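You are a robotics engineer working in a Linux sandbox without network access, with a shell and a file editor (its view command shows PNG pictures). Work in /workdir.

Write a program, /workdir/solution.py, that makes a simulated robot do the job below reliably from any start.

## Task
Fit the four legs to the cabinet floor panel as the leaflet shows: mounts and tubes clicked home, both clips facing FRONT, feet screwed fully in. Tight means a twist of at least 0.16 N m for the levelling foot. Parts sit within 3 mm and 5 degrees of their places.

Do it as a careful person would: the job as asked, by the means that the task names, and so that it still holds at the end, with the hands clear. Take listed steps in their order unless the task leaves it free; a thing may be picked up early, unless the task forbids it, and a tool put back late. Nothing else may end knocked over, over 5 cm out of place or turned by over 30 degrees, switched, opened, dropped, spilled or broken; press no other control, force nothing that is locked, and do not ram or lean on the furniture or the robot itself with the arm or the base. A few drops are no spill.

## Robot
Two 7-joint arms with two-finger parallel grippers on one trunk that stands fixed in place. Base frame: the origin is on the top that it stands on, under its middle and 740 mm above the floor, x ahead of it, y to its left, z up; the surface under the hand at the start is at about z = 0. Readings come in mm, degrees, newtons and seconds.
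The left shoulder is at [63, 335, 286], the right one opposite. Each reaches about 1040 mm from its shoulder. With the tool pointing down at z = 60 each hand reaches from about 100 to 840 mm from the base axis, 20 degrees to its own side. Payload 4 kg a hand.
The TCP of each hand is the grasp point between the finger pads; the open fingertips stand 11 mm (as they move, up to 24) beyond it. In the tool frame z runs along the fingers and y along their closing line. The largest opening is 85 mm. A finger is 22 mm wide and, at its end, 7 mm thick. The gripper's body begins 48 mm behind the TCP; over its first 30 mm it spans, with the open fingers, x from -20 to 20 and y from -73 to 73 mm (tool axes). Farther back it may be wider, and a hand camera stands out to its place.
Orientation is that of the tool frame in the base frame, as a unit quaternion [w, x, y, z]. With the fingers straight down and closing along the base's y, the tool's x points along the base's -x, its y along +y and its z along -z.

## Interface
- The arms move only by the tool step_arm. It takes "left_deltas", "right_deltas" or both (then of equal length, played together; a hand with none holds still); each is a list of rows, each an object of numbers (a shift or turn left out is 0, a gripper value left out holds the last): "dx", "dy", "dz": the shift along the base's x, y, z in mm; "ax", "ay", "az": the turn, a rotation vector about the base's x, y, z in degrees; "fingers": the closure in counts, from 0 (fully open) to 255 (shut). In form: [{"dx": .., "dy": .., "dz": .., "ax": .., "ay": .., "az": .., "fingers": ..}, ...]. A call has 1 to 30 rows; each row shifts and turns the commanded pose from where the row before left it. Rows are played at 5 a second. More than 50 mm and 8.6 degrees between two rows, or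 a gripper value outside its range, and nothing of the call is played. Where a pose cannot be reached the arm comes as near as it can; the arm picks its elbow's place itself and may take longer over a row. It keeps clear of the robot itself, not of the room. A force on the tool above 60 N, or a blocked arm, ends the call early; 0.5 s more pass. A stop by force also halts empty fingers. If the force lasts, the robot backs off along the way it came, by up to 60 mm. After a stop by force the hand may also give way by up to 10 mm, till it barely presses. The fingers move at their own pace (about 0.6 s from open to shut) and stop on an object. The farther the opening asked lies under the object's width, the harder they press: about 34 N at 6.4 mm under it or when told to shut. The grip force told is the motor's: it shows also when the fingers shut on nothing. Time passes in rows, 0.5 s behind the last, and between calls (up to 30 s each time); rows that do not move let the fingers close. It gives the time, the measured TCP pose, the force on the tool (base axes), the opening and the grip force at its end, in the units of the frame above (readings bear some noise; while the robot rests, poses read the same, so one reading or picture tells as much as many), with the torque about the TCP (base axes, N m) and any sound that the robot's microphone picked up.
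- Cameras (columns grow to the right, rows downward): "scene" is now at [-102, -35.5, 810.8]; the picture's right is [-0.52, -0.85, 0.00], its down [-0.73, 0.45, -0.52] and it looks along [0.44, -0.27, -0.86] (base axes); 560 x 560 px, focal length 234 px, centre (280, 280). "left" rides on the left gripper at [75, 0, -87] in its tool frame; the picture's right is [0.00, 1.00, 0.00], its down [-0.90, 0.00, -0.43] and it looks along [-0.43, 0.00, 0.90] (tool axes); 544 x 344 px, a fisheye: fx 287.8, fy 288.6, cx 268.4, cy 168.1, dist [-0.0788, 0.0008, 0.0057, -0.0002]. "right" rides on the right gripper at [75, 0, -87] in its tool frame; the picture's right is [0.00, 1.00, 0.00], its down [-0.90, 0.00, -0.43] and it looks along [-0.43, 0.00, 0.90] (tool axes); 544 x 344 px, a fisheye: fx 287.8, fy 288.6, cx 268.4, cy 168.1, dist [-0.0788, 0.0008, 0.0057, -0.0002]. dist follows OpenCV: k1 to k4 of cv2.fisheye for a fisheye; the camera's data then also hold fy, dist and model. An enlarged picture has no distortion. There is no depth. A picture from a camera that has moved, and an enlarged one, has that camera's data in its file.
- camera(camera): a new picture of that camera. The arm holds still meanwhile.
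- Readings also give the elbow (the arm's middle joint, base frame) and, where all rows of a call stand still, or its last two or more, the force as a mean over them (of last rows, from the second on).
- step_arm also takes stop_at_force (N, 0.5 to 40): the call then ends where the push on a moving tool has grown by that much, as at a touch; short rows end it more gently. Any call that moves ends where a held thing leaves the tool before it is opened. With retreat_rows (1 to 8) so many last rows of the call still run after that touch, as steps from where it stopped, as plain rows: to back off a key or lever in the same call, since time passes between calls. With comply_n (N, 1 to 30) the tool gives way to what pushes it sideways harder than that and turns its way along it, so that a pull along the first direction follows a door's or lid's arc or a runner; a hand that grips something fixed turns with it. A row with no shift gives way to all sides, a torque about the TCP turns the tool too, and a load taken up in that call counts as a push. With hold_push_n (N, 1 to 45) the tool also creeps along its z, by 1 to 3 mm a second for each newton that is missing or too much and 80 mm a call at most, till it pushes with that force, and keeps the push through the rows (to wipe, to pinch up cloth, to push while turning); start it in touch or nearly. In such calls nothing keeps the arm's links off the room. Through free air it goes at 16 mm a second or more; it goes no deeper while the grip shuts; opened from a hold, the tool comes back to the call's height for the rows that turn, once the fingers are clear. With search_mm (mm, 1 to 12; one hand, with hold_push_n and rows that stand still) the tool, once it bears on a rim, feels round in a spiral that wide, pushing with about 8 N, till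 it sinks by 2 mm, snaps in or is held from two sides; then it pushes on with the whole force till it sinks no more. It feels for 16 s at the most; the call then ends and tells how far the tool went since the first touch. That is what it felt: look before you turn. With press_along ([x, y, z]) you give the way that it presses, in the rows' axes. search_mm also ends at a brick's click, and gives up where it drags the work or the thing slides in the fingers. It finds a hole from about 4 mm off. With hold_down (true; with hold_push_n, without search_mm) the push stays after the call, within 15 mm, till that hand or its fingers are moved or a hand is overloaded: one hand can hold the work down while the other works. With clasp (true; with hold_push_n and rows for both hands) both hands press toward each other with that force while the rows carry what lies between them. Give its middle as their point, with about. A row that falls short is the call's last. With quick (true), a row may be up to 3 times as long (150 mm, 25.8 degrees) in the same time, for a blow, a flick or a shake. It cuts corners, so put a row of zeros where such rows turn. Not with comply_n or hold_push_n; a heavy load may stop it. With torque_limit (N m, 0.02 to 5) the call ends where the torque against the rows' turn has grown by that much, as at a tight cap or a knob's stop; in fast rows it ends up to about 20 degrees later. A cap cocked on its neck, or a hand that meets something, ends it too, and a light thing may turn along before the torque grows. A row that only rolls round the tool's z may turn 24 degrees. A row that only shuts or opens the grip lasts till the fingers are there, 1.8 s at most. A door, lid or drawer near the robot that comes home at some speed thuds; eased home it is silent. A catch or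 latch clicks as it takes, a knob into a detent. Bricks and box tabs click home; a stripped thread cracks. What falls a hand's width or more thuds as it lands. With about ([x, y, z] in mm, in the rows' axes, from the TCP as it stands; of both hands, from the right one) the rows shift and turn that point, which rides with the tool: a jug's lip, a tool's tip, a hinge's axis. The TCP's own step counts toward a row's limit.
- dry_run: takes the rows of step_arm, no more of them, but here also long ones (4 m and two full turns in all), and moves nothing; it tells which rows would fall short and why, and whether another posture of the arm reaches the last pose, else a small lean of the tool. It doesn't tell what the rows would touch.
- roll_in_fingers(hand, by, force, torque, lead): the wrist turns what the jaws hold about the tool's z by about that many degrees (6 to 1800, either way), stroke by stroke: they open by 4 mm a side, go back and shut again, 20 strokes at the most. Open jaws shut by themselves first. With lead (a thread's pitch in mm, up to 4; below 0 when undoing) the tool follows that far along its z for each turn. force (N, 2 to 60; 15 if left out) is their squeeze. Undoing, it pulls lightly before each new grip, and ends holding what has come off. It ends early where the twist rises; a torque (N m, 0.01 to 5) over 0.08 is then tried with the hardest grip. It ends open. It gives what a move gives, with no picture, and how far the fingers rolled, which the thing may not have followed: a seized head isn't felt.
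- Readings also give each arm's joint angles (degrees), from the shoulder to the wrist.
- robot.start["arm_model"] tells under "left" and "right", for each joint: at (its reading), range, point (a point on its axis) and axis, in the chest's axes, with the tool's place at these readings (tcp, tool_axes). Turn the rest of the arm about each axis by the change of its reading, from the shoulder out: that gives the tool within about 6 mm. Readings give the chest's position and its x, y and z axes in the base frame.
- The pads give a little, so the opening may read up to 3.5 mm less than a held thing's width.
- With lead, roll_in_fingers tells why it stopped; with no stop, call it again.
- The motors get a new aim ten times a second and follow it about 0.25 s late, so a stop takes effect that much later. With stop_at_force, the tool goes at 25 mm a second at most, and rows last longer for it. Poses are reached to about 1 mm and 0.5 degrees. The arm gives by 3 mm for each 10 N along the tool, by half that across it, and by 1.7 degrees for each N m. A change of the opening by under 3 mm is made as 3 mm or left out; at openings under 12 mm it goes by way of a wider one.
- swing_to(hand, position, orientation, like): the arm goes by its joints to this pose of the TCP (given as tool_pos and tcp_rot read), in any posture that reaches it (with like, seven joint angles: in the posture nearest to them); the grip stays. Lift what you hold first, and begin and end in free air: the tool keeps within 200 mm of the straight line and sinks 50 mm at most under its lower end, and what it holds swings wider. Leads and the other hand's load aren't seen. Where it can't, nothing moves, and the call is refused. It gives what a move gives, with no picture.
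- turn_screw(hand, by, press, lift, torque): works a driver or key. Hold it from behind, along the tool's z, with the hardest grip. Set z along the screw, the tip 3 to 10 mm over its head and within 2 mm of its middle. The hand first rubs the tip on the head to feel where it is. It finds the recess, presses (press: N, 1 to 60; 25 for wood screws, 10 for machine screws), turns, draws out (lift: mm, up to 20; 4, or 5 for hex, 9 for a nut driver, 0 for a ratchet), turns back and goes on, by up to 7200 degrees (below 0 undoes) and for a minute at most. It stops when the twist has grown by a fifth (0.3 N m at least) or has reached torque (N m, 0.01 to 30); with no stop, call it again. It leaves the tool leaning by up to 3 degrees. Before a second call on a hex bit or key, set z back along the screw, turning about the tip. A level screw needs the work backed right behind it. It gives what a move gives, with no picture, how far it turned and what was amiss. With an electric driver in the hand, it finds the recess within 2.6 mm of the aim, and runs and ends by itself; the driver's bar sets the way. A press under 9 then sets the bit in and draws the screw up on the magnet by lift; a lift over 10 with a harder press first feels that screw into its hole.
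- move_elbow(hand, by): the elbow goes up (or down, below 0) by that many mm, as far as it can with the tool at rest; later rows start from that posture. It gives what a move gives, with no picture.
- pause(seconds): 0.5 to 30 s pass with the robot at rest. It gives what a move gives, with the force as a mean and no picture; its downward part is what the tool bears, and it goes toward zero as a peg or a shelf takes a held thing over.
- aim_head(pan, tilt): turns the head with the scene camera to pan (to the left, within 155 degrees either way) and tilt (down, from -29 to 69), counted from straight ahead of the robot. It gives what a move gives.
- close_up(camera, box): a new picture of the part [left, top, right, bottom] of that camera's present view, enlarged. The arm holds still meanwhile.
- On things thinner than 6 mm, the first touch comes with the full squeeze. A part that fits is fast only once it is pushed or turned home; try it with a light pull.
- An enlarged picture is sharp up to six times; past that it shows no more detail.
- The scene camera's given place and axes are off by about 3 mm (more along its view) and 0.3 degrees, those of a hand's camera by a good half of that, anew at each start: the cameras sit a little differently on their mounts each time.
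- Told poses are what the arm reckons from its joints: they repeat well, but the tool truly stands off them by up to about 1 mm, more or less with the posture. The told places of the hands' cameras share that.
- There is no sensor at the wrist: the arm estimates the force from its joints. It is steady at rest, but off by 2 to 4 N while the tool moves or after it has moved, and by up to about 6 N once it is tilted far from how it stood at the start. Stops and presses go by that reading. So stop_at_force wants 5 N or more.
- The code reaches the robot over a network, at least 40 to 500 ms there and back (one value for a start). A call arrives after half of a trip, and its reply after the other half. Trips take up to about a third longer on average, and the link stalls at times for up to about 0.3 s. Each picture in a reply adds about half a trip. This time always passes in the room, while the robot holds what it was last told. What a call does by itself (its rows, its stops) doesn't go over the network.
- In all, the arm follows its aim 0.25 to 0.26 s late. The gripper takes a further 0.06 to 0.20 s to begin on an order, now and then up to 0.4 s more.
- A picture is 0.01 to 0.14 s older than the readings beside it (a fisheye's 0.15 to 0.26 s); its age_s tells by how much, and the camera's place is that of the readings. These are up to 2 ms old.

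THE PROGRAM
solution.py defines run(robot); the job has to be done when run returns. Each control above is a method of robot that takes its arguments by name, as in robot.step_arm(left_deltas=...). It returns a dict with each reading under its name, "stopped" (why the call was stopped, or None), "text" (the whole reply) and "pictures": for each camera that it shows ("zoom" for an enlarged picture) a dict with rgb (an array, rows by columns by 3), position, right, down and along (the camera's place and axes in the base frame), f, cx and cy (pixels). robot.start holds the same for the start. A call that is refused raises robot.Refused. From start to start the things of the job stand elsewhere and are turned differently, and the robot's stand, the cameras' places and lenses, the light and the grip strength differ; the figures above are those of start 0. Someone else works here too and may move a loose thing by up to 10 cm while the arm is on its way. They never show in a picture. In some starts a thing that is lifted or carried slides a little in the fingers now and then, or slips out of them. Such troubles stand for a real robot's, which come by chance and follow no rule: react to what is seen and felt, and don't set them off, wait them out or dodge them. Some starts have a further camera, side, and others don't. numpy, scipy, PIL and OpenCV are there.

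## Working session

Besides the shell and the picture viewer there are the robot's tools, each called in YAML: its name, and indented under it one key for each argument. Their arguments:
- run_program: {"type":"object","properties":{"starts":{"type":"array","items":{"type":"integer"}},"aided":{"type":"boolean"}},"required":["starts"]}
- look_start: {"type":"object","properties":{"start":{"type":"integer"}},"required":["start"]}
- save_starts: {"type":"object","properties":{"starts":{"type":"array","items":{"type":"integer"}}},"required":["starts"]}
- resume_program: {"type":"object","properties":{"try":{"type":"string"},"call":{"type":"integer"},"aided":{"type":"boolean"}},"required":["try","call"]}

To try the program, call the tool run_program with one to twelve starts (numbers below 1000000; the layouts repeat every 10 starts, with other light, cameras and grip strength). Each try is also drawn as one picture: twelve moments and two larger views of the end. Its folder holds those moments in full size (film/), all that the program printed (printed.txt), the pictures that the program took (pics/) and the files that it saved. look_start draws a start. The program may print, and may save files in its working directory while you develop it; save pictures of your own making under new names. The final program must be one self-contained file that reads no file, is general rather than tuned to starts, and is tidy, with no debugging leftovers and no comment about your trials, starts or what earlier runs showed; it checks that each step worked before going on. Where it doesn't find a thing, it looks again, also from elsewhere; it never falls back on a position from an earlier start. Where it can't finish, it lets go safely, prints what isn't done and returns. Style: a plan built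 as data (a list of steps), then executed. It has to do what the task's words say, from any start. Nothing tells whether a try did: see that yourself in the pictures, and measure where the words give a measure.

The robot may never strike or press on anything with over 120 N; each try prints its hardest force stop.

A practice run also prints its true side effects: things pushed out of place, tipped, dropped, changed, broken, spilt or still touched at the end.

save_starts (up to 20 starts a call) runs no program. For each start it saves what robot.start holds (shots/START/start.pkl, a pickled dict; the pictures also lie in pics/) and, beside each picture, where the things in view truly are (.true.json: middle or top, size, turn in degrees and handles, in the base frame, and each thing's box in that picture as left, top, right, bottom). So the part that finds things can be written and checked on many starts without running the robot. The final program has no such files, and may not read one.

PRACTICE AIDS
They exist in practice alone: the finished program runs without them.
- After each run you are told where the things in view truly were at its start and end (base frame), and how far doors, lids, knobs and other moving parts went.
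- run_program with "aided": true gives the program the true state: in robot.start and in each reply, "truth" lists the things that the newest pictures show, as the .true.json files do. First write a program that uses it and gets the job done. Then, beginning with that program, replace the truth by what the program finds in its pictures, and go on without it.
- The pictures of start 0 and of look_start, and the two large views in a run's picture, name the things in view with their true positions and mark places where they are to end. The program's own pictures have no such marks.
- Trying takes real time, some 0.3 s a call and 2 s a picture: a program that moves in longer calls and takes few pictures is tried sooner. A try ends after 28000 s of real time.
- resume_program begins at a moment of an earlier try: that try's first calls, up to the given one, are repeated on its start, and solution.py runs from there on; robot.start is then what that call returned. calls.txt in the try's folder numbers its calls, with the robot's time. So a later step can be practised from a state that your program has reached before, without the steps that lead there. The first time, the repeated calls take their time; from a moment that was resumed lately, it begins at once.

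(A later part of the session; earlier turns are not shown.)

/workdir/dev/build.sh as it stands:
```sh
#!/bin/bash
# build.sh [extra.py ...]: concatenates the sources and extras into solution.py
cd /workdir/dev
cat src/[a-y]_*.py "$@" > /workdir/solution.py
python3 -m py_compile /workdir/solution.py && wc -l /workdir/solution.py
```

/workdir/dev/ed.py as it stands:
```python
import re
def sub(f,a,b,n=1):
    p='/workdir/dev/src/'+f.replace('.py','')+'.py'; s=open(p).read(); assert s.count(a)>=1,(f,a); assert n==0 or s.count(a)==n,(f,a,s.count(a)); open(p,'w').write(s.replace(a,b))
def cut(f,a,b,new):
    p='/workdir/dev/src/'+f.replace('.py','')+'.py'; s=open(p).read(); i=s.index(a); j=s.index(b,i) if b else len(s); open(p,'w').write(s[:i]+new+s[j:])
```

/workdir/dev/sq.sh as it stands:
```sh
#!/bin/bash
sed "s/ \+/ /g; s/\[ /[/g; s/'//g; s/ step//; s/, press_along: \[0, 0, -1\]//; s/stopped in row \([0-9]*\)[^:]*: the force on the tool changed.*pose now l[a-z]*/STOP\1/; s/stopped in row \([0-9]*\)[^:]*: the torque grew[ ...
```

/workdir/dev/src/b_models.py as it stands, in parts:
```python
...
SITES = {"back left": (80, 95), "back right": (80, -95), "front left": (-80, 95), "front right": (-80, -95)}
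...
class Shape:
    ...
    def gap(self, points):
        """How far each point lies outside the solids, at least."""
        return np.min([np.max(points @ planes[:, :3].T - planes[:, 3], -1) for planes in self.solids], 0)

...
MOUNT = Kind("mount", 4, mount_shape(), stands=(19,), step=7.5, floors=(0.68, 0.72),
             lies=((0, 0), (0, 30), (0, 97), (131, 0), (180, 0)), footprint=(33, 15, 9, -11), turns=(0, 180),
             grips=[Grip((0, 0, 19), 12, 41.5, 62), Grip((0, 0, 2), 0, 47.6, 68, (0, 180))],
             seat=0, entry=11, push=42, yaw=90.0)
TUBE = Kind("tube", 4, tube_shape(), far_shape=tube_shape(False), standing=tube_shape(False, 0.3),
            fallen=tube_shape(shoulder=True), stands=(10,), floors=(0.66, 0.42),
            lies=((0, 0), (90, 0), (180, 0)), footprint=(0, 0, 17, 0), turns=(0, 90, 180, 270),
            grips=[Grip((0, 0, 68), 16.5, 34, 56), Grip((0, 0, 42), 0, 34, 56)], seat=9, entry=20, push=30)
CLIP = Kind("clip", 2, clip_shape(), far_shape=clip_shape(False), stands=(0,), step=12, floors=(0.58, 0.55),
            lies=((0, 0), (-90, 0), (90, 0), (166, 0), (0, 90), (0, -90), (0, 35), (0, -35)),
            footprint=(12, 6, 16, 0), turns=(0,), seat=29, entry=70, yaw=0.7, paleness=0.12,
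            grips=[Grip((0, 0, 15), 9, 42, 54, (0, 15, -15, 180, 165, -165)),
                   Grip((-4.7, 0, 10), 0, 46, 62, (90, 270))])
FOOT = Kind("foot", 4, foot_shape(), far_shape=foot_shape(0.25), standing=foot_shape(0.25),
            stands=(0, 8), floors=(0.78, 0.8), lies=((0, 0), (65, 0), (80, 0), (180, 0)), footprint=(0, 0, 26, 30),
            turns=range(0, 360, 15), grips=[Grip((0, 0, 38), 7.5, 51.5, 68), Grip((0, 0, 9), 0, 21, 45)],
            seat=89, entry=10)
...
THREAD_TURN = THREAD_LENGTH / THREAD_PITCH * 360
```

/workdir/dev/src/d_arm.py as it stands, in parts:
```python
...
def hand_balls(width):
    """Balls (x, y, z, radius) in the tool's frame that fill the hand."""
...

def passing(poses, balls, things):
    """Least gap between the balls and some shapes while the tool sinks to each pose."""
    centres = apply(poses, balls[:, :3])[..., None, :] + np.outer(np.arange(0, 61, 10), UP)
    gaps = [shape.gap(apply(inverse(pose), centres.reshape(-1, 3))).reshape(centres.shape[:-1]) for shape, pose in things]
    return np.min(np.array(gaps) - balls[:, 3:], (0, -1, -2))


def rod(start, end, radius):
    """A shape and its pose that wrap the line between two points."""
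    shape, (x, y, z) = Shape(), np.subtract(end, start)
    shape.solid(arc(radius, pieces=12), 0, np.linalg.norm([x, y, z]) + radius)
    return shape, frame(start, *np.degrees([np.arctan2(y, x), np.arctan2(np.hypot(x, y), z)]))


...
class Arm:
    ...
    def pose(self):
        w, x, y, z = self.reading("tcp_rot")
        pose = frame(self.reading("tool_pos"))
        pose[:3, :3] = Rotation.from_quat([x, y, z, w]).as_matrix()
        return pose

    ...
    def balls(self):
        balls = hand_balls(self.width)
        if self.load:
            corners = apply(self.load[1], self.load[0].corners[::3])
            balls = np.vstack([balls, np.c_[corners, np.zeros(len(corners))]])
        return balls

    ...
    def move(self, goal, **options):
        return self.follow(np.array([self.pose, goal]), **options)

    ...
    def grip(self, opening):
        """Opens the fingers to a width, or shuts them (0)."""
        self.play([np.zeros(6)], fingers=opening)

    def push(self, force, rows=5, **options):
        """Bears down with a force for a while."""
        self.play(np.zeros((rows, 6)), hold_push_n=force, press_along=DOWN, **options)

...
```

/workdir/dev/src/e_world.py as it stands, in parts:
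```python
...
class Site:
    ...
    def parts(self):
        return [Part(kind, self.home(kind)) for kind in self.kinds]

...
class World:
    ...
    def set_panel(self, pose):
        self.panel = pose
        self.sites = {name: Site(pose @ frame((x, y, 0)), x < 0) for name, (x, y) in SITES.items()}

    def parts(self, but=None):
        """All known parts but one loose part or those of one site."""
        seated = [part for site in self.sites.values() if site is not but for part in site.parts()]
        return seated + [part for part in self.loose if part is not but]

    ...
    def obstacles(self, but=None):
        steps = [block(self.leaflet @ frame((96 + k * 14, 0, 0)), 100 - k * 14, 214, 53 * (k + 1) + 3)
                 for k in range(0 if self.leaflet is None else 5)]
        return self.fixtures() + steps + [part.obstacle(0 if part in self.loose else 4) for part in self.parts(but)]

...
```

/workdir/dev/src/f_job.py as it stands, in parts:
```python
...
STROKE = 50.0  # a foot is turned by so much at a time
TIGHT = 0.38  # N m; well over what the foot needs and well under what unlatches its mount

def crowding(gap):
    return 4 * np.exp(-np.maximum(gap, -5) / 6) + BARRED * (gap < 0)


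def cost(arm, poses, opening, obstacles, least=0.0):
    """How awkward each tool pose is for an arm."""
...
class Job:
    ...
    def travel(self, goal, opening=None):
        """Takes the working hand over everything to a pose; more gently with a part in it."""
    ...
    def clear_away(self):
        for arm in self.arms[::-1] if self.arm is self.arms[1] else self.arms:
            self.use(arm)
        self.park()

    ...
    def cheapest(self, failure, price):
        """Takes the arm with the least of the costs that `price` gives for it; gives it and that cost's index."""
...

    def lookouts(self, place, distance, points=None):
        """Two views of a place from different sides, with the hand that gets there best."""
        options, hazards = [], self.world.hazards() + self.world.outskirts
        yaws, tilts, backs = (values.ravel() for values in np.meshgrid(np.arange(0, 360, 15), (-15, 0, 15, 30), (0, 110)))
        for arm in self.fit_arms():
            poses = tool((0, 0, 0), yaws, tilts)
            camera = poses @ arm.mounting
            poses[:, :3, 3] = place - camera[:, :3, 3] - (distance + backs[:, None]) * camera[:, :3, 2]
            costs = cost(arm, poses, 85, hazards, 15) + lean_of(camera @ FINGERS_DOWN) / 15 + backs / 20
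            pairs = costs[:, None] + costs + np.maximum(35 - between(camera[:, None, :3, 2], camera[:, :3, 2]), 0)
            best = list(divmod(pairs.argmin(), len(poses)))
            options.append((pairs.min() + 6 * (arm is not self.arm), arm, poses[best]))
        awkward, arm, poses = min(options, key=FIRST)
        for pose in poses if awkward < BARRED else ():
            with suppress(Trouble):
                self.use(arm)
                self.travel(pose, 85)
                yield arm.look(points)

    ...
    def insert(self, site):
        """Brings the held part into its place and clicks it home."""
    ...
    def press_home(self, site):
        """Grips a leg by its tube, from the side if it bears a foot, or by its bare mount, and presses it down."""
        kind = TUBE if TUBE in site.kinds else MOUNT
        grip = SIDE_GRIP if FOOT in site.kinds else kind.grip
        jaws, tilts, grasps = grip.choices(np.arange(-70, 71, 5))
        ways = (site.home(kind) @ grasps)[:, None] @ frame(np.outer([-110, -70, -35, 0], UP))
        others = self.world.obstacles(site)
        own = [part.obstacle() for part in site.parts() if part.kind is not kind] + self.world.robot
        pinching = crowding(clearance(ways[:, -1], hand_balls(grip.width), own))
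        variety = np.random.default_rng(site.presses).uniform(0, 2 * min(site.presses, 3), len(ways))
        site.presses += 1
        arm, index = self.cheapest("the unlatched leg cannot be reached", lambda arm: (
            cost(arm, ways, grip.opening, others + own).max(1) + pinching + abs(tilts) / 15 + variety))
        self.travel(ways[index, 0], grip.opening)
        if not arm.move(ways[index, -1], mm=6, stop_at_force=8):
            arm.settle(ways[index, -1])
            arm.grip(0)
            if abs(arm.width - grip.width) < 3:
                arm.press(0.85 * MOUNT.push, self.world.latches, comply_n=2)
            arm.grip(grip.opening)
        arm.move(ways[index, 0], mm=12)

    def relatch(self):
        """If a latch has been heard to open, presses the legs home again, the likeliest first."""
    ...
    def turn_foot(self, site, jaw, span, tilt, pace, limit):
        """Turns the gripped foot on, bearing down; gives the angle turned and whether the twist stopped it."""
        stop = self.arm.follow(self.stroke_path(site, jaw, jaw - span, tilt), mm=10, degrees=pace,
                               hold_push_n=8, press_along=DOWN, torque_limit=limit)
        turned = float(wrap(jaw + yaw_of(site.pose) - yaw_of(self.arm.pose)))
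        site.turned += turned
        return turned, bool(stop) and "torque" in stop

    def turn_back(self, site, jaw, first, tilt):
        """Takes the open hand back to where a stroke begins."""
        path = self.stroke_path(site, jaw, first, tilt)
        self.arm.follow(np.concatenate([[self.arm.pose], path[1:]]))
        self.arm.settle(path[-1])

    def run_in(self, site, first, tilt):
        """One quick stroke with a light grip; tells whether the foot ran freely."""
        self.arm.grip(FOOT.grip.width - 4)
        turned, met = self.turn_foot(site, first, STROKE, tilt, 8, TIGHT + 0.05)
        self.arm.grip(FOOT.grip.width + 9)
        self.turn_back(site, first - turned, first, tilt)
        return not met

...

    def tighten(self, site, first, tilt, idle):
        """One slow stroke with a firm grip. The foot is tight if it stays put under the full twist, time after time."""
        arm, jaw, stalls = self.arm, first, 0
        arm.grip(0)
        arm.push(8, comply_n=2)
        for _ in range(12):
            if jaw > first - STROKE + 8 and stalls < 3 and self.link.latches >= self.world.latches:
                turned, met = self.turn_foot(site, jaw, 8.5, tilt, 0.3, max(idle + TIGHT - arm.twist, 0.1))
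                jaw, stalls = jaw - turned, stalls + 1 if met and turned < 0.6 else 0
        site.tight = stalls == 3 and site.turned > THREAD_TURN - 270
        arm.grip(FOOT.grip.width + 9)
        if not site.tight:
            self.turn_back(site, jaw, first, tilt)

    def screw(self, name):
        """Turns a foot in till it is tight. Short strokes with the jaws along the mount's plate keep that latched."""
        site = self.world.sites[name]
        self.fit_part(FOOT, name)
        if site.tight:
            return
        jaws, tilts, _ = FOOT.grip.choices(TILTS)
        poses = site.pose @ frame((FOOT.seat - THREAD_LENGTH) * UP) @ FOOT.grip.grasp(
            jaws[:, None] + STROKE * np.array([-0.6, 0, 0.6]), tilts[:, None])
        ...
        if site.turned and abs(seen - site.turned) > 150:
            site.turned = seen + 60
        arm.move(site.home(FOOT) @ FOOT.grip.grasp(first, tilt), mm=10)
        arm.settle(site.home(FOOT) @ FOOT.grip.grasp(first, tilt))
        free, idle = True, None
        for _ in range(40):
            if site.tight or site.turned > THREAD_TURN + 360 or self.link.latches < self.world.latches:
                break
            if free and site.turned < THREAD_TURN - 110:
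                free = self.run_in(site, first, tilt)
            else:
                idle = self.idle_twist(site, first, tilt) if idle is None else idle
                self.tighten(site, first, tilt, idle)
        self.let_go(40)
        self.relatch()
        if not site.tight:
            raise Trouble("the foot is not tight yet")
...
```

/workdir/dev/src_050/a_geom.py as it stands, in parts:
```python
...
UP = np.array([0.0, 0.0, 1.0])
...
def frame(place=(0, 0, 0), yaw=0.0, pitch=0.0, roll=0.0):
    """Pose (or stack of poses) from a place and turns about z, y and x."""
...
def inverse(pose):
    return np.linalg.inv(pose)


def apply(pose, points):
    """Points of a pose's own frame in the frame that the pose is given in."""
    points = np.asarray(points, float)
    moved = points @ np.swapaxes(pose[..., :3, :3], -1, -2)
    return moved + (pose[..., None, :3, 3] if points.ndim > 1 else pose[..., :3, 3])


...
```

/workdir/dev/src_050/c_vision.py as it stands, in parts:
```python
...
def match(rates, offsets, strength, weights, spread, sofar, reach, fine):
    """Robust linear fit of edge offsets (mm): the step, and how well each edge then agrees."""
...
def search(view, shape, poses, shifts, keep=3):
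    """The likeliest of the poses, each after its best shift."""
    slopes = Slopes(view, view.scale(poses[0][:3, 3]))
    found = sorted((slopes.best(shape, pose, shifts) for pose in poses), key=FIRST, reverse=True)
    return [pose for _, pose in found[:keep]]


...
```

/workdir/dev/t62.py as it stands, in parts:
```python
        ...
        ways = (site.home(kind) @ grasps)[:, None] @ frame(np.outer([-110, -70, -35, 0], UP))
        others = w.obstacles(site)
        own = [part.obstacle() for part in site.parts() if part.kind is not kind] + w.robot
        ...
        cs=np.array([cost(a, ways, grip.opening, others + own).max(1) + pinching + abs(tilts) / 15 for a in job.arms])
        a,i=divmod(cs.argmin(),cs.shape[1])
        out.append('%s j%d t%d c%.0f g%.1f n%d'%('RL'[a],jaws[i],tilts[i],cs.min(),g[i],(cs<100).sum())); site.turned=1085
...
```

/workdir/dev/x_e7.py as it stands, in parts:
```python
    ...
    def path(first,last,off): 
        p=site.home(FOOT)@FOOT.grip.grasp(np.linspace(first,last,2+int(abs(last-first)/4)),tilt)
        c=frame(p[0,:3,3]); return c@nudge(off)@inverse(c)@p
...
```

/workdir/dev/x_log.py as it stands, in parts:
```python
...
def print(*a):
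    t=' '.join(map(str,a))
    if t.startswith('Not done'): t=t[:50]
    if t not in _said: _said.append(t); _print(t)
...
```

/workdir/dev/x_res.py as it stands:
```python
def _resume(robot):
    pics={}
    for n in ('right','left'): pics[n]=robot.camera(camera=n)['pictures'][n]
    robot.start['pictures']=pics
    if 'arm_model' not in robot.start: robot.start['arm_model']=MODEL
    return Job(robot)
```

```bash
cd /workdir/dev; export OMP_NUM_THREADS=1; cat > e2.py <<'E'
import sys; sys.path.insert(0,'/workdir/dev')
from ed import *
cut('d_arm','def passing(','def rod(','''def distance(poses, balls, things):
    """Least gap between the balls and some shapes, for each tool pose."""
    centres = apply(poses, balls[:, :3])
    gaps = [shape.gap(apply(inverse(pose), centres.reshape(-1, 3))) for shape, pose in things]
    return np.min(np.min(gaps, 0).reshape(centres.shape[:-1]) - balls[:, 3], -1)


def passing(poses, balls, things):
    """Least gap between the balls and some shapes while the tool sinks to each pose."""
    return distance(frame(np.outer(np.arange(0, 61, 10), UP)) @ poses[..., None, :, :], balls, things).min(-1)


''')
cut('f_job','''        others = self.world.obstacles(site)
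        own =''','''        self.travel(ways[index, 0], grip.opening)
        if not arm.move(ways[index, -1], mm=6''','''        extra = abs(tilts) / 15 + np.random.default_rng(site.presses).uniform(0, min(site.presses, 4), len(ways))
        site.presses += 1
        for part in site.parts():
            if part.kind is not kind:
                extra += crowding(np.min([distance(ways, hand_balls(width), [(part.kind.shape, part.pose)])
                                          for width in (grip.width, grip.opening)], (0, 2)))
        arm, index = self.cheapest("the unlatched leg cannot be reached", lambda arm: (
            cost(arm, ways, grip.opening, self.world.obstacles(site)).max(1) + extra))
''')
sub('f_job','def lookouts(self, place, distance, points=None)','def lookouts(self, place, away, points=None)')
sub('f_job','(distance + backs[:, None])','(away + backs[:, None])')
E
python3 e2.py; grep -n "distance" src/*.py | cut -c1-120; python3 - <<'E'
import re
s=open('/workdir/dev/t62.py').read()
a=s.index("        others = w.obstacles"); b=s.index("        a,i=divmod")
s=s[:a]+'''        G=np.array([np.min([distance(ways, hand_balls(width), [(part.kind.shape, part.pose)]) for width in (grip.width, grip.opening)], (0, 2)) for part in site.parts() if part.kind is not kind]); g=G.min(0)
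        cs=np.array([cost(a, ways, grip.opening, w.obstacles(site)).max(1) + crowding(G).sum(0) + abs(tilts) / 15 for a in job.arms])
'''+s[b:]
open('/workdir/dev/t62.py','w').write(s)
E
time python3 t62.py
```

```text
src/a_geom.py:94:    """Level distance between two poses."""
src/d_arm.py:38:def distance(poses, balls, things):
src/d_arm.py:47:    return distance(frame(np.outer(np.arange(0, 61, 10), UP)) @ poses[..., None, :, :], balls, things).m
src/d_arm.py:118:        """The wrist's bearing and distance from the shoulder, the TCP's height and the hand's turns.""
src/f_job.py:531:                extra += crowding(np.min([distance(ways, hand_balls(width), [(part.kind.shape, part.pos
0 R j90 t40 c4 g5.6 n234 | R j270 t40 c4 g5.6 n167 | L j30 t40 c5 g5.4 n159 | R j30 t40 c5 g5.4 n130 | R j105 t50 c5 g4.3 n143 | R j255 t50 c5 g4.3 n101 | L j30 t50 c6 g4.1 n106 | R j30 t50 c6 g4.1 n91
1 R j120 t40 c4 g5.4 n273 | R j270 t40 c4 g5.6 n223 | L j30 t40 c5 g5.4 n191 | R j330 t40 c5 g5.4 n171 | L j75 t50 c5 g4.3 n164 | R j270 t50 c5 g4.4 n136 | L j30 t50 c6 g4.1 n95 | L j30 t50 c7 g4.1 n106
2 L j75 t40 c4 g5.5 n272 | R j270 t40 c4 g5.6 n245 | L j30 t40 c5 g5.4 n196 | L j30 t40 c5 g5.4 n177 | L j75 t50 c5 g4.3 n161 | R j270 t50 c5 g4.4 n147 | L j30 t50 c6 g4.1 n88 | L j30 t50 c6 g4.1 n98
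3 R j105 t40 c4 g5.5 n246 | R j270 t40 c4 g5.6 n191 | L j30 t40 c5 g5.4 n150 | R j30 t40 c5 g5.4 n142 | R j120 t50 c6 g4.1 n141 | R j270 t50 c5 g4.4 n114 | L j30 t50 c6 g4.1 n88 | R j30 t45 c7 g2.3 n98
4 R j90 t40 c4 g5.6 n185 | R j270 t40 c4 g5.6 n138 | R j30 t40 c5 g5.4 n146 | R j330 t40 c5 g5.4 n114 | R j90 t50 c5 g4.4 n117 | R j255 t50 c5 g4.3 n85 | L j30 t50 c6 g4.1 n106 | R j30 t50 c6 g4.1 n84
5 L j60 t40 c4 g5.4 n248 | R j270 t40 c4 g5.6 n215 | L j30 t40 c5 g5.4 n149 | L j30 t40 c5 g5.4 n146 | L j75 t50 c5 g4.3 n135 | R j270 t50 c5 g4.4 n123 | L j30 t50 c6 g4.1 n74 | L j30 t50 c6 g4.1 n92
9 R j75 t40 c4 g5.5 n170 | R j240 t40 c4 g5.4 n126 | R j330 t40 c5 g5.4 n136 | R j30 t40 c5 g5.4 n113 | R j90 t50 c5 g4.4 n110 | R j240 t50 c6 g4.1 n72 | R j30 t50 c6 g4.1 n104 | R j30 t50 c6 g4.1 n73
real	0m16.012s
user	0m14.341s
sys	0m1.342s
```

```bash
cd /workdir/dev; tail -1 /workdir/runs/058_start15/calls.txt; cat > x_tmp.py <<'E'

def _run(robot):
    job=_resume(robot); w=job.world
    for a in job.arms: a.calibrated=True; a.parked=True
    job.arm=job.arms[1]; job.arm.parked=False
    w.set_panel(frame((326,-130.5,19))); w.leaflet=frame((508,-130,0)); w.missing=lambda k:0
    for n,k in zip(SITES,('mtf','mtf','mtcf','mtcf')): w.sites[n].kinds=[dict(m=MOUNT,t=TUBE,c=CLIP,f=FOOT)[x] for x in k]; w.sites[n].turned=1085
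    job.link.latches=4
    job.relatch()
    for n in SITES:
        w.sites[n].turned=1060
        job.screw(n)
    job.clear_away()
E
./build.sh x_model.py x_res.py x_log.py x_tmp.py
```

```text
1404 2407.9 s step_arm
2074 /workdir/solution.py
```

resume_program:
  try: "runs/058_start15"
  call: 1404
  aided: true

```text
start 15: the program ran to its end; ended at 2718 s after 169 calls; force stops 0; side effects: none; picture: runs/059_start15/film.png
truly, at the start (base frame, mm): toe kick clip middle [456.0, 72.0, 14.0], turned -113.0 degrees; toe kick clip middle [383.0, 143.0, 14.0], turned -86.0 degrees; leg mount middle [229.0, 88.0, 28.0], turned 1.0 degrees; leg tube middle [453.0, -359.0, 55.0], turned -91.0 degrees; levelling foot middle [575.0, -415.0, 22.0], turned 121.0 degrees; leg mount middle [228.0, 168.0, 28.0], turned 1.0 degrees; leg tube middle [373.0, -358.0, 55.0], turned -91.0 degrees; levelling foot middle [373.0, -480.0, 22.0], turned -106.0 degrees; leg mount middle [115.0, 87.0, 28.0], turned 1.0 degrees; leg tube middle [293.0, -356.0, 55.0], turned -91.0 degrees; levelling foot middle [138.0, -186.0, 22.0], turned 87.0 degrees; leg mount middle [114.0, 167.0, 28.0], turned 1.0 degrees; leg tube middle [213.0, -355.0, 55.0], turned -91.0 degrees; levelling foot middle [74.0, -455.0, 22.0], turned 129.0 degrees; cabinet floor panel middle [320.0, -130.0, 10.0], turned -90.0 degrees; leaflet middle [604.0, -130.0, 133.0], turned -90.0 degrees
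truly, at the end (base frame, mm): toe kick clip middle [242.0, -36.0, 62.0], turned -90.0 degrees; toe kick clip middle [242.0, -226.0, 62.0], turned -90.0 degrees; leg mount middle [406.0, -36.0, 28.0], turned -91.0 degrees; leg tube middle [406.0, -226.0, 73.0], turned -92.0 degrees; levelling foot middle [246.0, -36.0, 119.0], turned 178.0 degrees; leg mount middle [406.0, -226.0, 28.0], turned -91.0 degrees; leg tube middle [246.0, -36.0, 73.0], turned -2.0 degrees; levelling foot middle [406.0, -226.0, 119.0], turned -61.0 degrees; leg mount middle [246.0, -36.0, 28.0], turned 89.0 degrees; leg tube middle [246.0, -226.0, 73.0], turned -2.0 degrees; levelling foot middle [246.0, -226.0, 119.0], turned 84.0 degrees; leg mount middle [246.0, -226.0, 28.0], turned 89.0 degrees; leg tube middle [406.0, -36.0, 73.0], turned -92.0 degrees; levelling foot middle [406.0, -36.0, 119.0], turned -37.0 degrees; cabinet floor panel middle [321.0, -131.0, 10.0], turned -90.0 degrees; drilled block middle [333.0, -397.0, 15.0], turned -91.0 degrees
Traceback (most recent call last):
  File "solution.py", line 2059, in run
    try: _run(robot)
         ~~~~^^^^^^^
  File "solution.py", line 2073, in _run
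    job.screw(n)
    ~~~~~~~~~^^^
  File "solution.py", line 1931, in screw
    raise Trouble("the foot is not tight yet")
<run_path>.Trouble: the foot is not tight yet

sim 2717 real 147 calls 167 ssssps
```

```bash
cd /workdir/runs; grep -E "PRESS|press_home|heard|idle|tighten|torque_li|TROUB" 059_start15/log.txt | /workdir/dev/sq.sh 260 | sed 's/ J [-0-9 ]*//; s/clip([-0-9,]*)[-0-9/]*//; s/tube([-0-9,]*)[-0-9/]*//;s/hold_push: 8, torque_//' | cut -c1-170
```

```text
2407.9 PRESS_HOME 
2427.8 #10 l 5 {hold_push: 24.99, comply_n: 2} [257.8 -29.2 97.9 30.3 50.6 0.3] F [1.2 2.1 23.6] T [0.26, 0.12, -0.06] w 33.2 32heard: snap  foot(246,-36,119)178/0  ount(
2437.6 PRESS_HOME 
2460.1 PRESS_HOME 
2472.7 #31 l 5 {hold_push: 24.99, comply_n: 2} [258.1 -218.9 97.7 29.9 51. -0.1] F [-1.1 0.9 24.6] T [0.4, 0.13, -0.1] w 33.5 33heard: snap   foot(246,-226,119)84/0 ount(
2482.2 PRESS_HOME 
2496.7 #42 l 5 {hold_push: 24.99, comply_n: 2} [410. -22.9 97.9 74.8 51.3 -0.2] F [-0.4 3.3 22.8] T [-0.29, 0.09, -0.15] w 33.5 32heard: snap ount(406,-36,28)-91/0  foot(
2506.2 PRESS_HOME 
2528.4 #55 l 5 {hold_push: 24.99, comply_n: 2} [409.6 -213.1 99. -104.9 -45.9 0.1] F [-1. 3.5 26.5] T [0.11, 0.11, -0.11] w 33.5 32heard: snap  ount(406,-226,28)-91/0 foo
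2561.4 idle_twist -0.03 
2568.4 #77 l 30 {li: np.float64(0.38)} [404.7 -36.8 148. 23.8 -0.3 0.2] F [1.5 0.5 -0.1] T [0.22, 0.14, 0.15] w 51.1 32TSTOP8 ount(406,-36,28)-91/0  foot(406,-36,119)-38/
2569.8 #78 l 30 {li: np.float64(0.2)} [404.7 -36.8 148. 23.8 -0.3 0.2] F [1.1 0.7 0.2] T [0.13, 0.07, 0.21] w 51.1 31TSTOP4 ount(406,-36,28)-91/0  foot(406,-36,119)-38/0
2571.2 #79 l 30 {li: np.float64(0.14)} [404.7 -36.8 148. 23.8 -0.3 0.2] F [1.4 0.5 0.2] T [0.09, 0.14, 0.12] w 51.1 32TSTOP4 ount(406,-36,28)-91/0  foot(406,-36,119)-38/0
2572.6 #80 l 30 {li: np.float64(0.23)} [404.7 -36.8 148. 23.8 -0.3 0.2] F [1.4 1.3 -0.7] T [-0.08, 0.06, 0.19] w 51.1 32TSTOP4 ount(406,-36,28)-91/0  foot(406,-36,119)-38
2573.8 tighten True turned 1061 
2599.4 idle_twist -0.01 
2604.9 #101 l 30 {li: np.float64(0.22)} [404.3 -226.7 147.9 24.2 -0. 0.1] F [0.9 0.7 -1.1] T [0.05, 0.01, 0.19] w 51.6 32TSTOP7  ount(406,-226,28)-91/0 foot(406,-226,119)
2606.4 #102 l 30 {li: np.float64(0.18)} [404.3 -226.7 147.9 24.2 -0.1 0.1] F [1.4 0.1 -1. ] T [0.01, 0.2, 0.09] w 51.6 33TSTOP4  ount(406,-226,28)-91/0 foot(406,-226,119)
2609.4 #103 l 30 {li: np.float64(0.29)} [404.3 -226.7 147.9 23.8 -0.1 0.1] F [0.9 -0.3 -0.6] T [0.21, 0.23, 0.22] w 51.6 32TSTOP7  ount(406,-226,28)-91/0 foot(406,-226,11
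2610.7 #104 l 30 {li: np.float64(0.16)} [404.3 -226.7 147.9 23.9 -0.1 0.1] F [0.5 0.6 -0.5] T [0.11, 0.14, 0.32] w 51.6 32TSTOP4  ount(406,-226,28)-91/0 foot(406,-226,119
2611.8 tighten True turned 1061 
2639.8 idle_twist 0.02 
2646.2 #127 l 30 {li: np.float64(0.3)} [244.3 -36.9 147.6 24.2 0.1 0. ] F [2. 0.3 -0.5] T [0.27, 0.15, 0.11] w 51.1 33TSTOP7  foot(247,-36,119)177/0  ount(246,-36,28)89/0
2648.3 #128 l 30 {li: np.float64(0.29)} [244.3 -36.9 147.6 24. 0.1 0. ] F [2.2 0.5 0.2] T [0.13, 0.21, 0.03] w 51.1 33TSTOP6  foot(247,-36,119)177/0  ount(246,-36,28)89/0
2651.1 #129 l 30 {li: np.float64(0.37)} [244.3 -36.8 147.6 23.7 0.1 0. ] F [0.7 0.8 0. ] T [0.05, -0.08, 0.14] w 51.1 32TSTOP6  foot(247,-36,119)176/0  ount(246,-36,28)89
2653.1 #130 l 30 {li: np.float64(0.26)} [244.3 -36.8 147.6 23.7 0.1 0. ] F [0.4 1.2 0. ] T [0.0, 0.0, 0.17] w 51.1 33TSTOP5  foot(247,-36,119)176/0  ount(246,-36,28)89/0
2654.2 tighten True turned 1061 
2679.1 idle_twist 0.01 
2685.8 #150 l 30 {li: np.float64(0.44)} [244.4 -226.6 148.3 23.7 -0.1 -0.1] F [1.1 0.3 -1.2] T [0.11, 0.06, 0.17] w 51.6 32TSTOP9   foot(246,-226,119)83/0 ount(246,-226,2
2687.2 #151 l 30 {li: np.float64(0.22)} [244.4 -226.7 148.3 23.8 -0.1 -0.1] F [0.4 0.8 -1.9] T [0.18, -0.07, 0.07] w 51.6 32TSTOP4   foot(246,-226,119)83/0 ount(246,-226,
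2689.9 #152 l 30 {li: np.float64(0.32)} [244.4 -226.7 148.2 23.3 0. -0.2] F [0.5 1. -0.9] T [-0.11, 0.09, 0.1] w 51.6 32TSTOP6   foot(246,-226,119)82/0 ount(246,-226,28)8
2692.3 tighten False turned 1062 
2695.2 PRESS_HOME 
2711.4 #164 l 5 {hold_push: 24.99, comply_n: 2} [255.8 -220.3 99.5 30. 45.7 0. ] F [-0.2 2. 24.2] T [0.25, 0.07, 0.14] w 33.5 32heard: snap   foot(246,-226,119)84/0 ount(
```

```bash
cd /workdir/dev; python3 t60.py 050 10 11 12 13 14 15 16 17 18 19 > /tmp/o.txt; python3 - <<'E'
import re,numpy as np,collections
B=collections.defaultdict(list)
for l in open('/tmp/o.txt'):
    m=re.search(r'free (-?\d+)',l); fr=int(m[1])
    for seg in l.split('|')[1:]:
        m=re.match(r'f(-?\d+):(-?\d+)',seg)
        if m: B[int(m[1])].append(int(m[2])-fr); continue
        for t,r in re.findall(r' (-?\d+)@(-?\d+)',seg)[3:]: B[int(r)].append(int(t)-fr)
for lo,hi in ((55,110),(33,55),(24,33),(21,24),(19,21),(17,19),(15,17),(13,15),(11,13),(9,11),(7,9),(5,7),(3,5),(1,3),(0,1)):
    v=np.array([x for k in B if lo<=k<hi for x in B[k]])
    if len(v): print(lo,hi,len(v),'%.0f ± %.0f'%(v.mean(),v.std()),'max',v.max())
E
```

```text
55 110 47 2 ± 8 max 32
33 55 45 1 ± 9 max 18
24 33 7 2 ± 9 max 12
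21 24 1 -5 ± 0 max -5
19 21 4 20 ± 13 max 36
17 19 32 16 ± 10 max 33
15 17 25 20 ± 9 max 38
13 15 18 17 ± 9 max 43
11 13 13 20 ± 9 max 33
9 11 18 18 ± 8 max 35
7 9 26 23 ± 5 max 34
5 7 28 27 ± 7 max 49
3 5 37 26 ± 9 max 43
1 3 42 24 ± 8 max 42
0 1 23 27 ± 12 max 52
```

```bash
cd /workdir/runs; for s in 050_*; do awk '/stroke (True|False)/{t=$5} /=====/{if(t) printf "%s ",t; t=""}' $s/log.txt; done; echo; grep -h "^ *[0-9.]* sight " 050_start1[0-4]/log.txt | tail -5 | cut -c1-150
```

```text
1086 1088 1086 1087 1086 1086 1085 1088 1087 1085 1084 1090 1087 1086 1086 549 1092 1084 1085 1087 1085 1087 1085 1085 1089 1088 1087 1087 1087 1087 1087 1087 1087 1085 1086 1084 1090 1089 1086 1089 1090 
1287.4 sight [ 195.6 -284.6   28.2    1.6   -0.     0. ] d [-0.4 -0.3  0.2  0.  -0.  -0. ] score 0.72 n 250
1309.3 sight [ 196.6 -284.4  107.5    1.6   -0.2   -0. ] d [ 0.9  0.2 -0.5 -0.  -0.2  0. ] score 0.94 n 147
1700.6 sight [  -1.  -606.7   -0.6   -0.1   -0.    -0. ] d [ 2.4 -5.5 -0.6 -0.  -0.   0. ] score 0.74 n 147
1714.7 sight [ 195.9 -474.9   28.3   -0.6   -0.     0. ] d [ 1.1 -0.6  0.3  0.  -0.   0. ] score 0.85 n 250
1729.7 sight [ 196.7 -474.9  108.5   -0.6   -0.2    0.1] d [ 0.8 -0.1  0.5  0.1 -0.2  0. ] score 0.93 n 147
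```

```bash
cd /workdir/dev; cat > e3.py <<'E'
import sys; sys.path.insert(0,'/workdir/dev')
from ed import *
cut('f_job','    def tighten(self','    def screw(self, name):','''    def tighten(self, site, first, tilt, idle):
        """One slow stroke with a firm grip. The foot is tight if it stalls under the full twist, time after time."""
        arm, jaw, stalls = self.arm, first, 0
        arm.grip(0)
        arm.push(8, comply_n=2)
        for _ in range(20):
            if site.tight or jaw < first - STROKE / 2 and not stalls or self.link.latches < self.world.latches:
                break
            pace = 0.15 if stalls or site.turned > THREAD_TURN - 20 else 0.45
            turned, met = self.turn_foot(site, jaw, 28 * pace, tilt, pace, max(idle + TIGHT - arm.twist, 0.08))
            jaw, stalls = jaw - turned, stalls + 1 if met and turned < 0.4 else 0
            site.tight = site.turned > THREAD_TURN - 270 and stalls >= (3 if site.turned > THREAD_TURN else 8)
        arm.grip(FOOT.grip.width + 9)
        if not site.tight:
            self.turn_back(site, jaw, first, tilt)

''')
sub('f_job','''        turned, met = self.turn_foot(site, first, STROKE, tilt, 8, TIGHT + 0.05)''','''        turned, met = self.turn_foot(site, first, min(STROKE, THREAD_TURN - 40 - site.turned), tilt, 8, 1.2 * TIGHT)''')
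sub('f_job','if free and site.turned < THREAD_TURN - 110:','if free and site.turned < THREAD_TURN - 55:')
sub('f_job','TIGHT = 0.38  #','TIGHT = 0.33  #')
E
python3 e3.py; ./build.sh x_log.py
```

```text
2056 /workdir/solution.py
```

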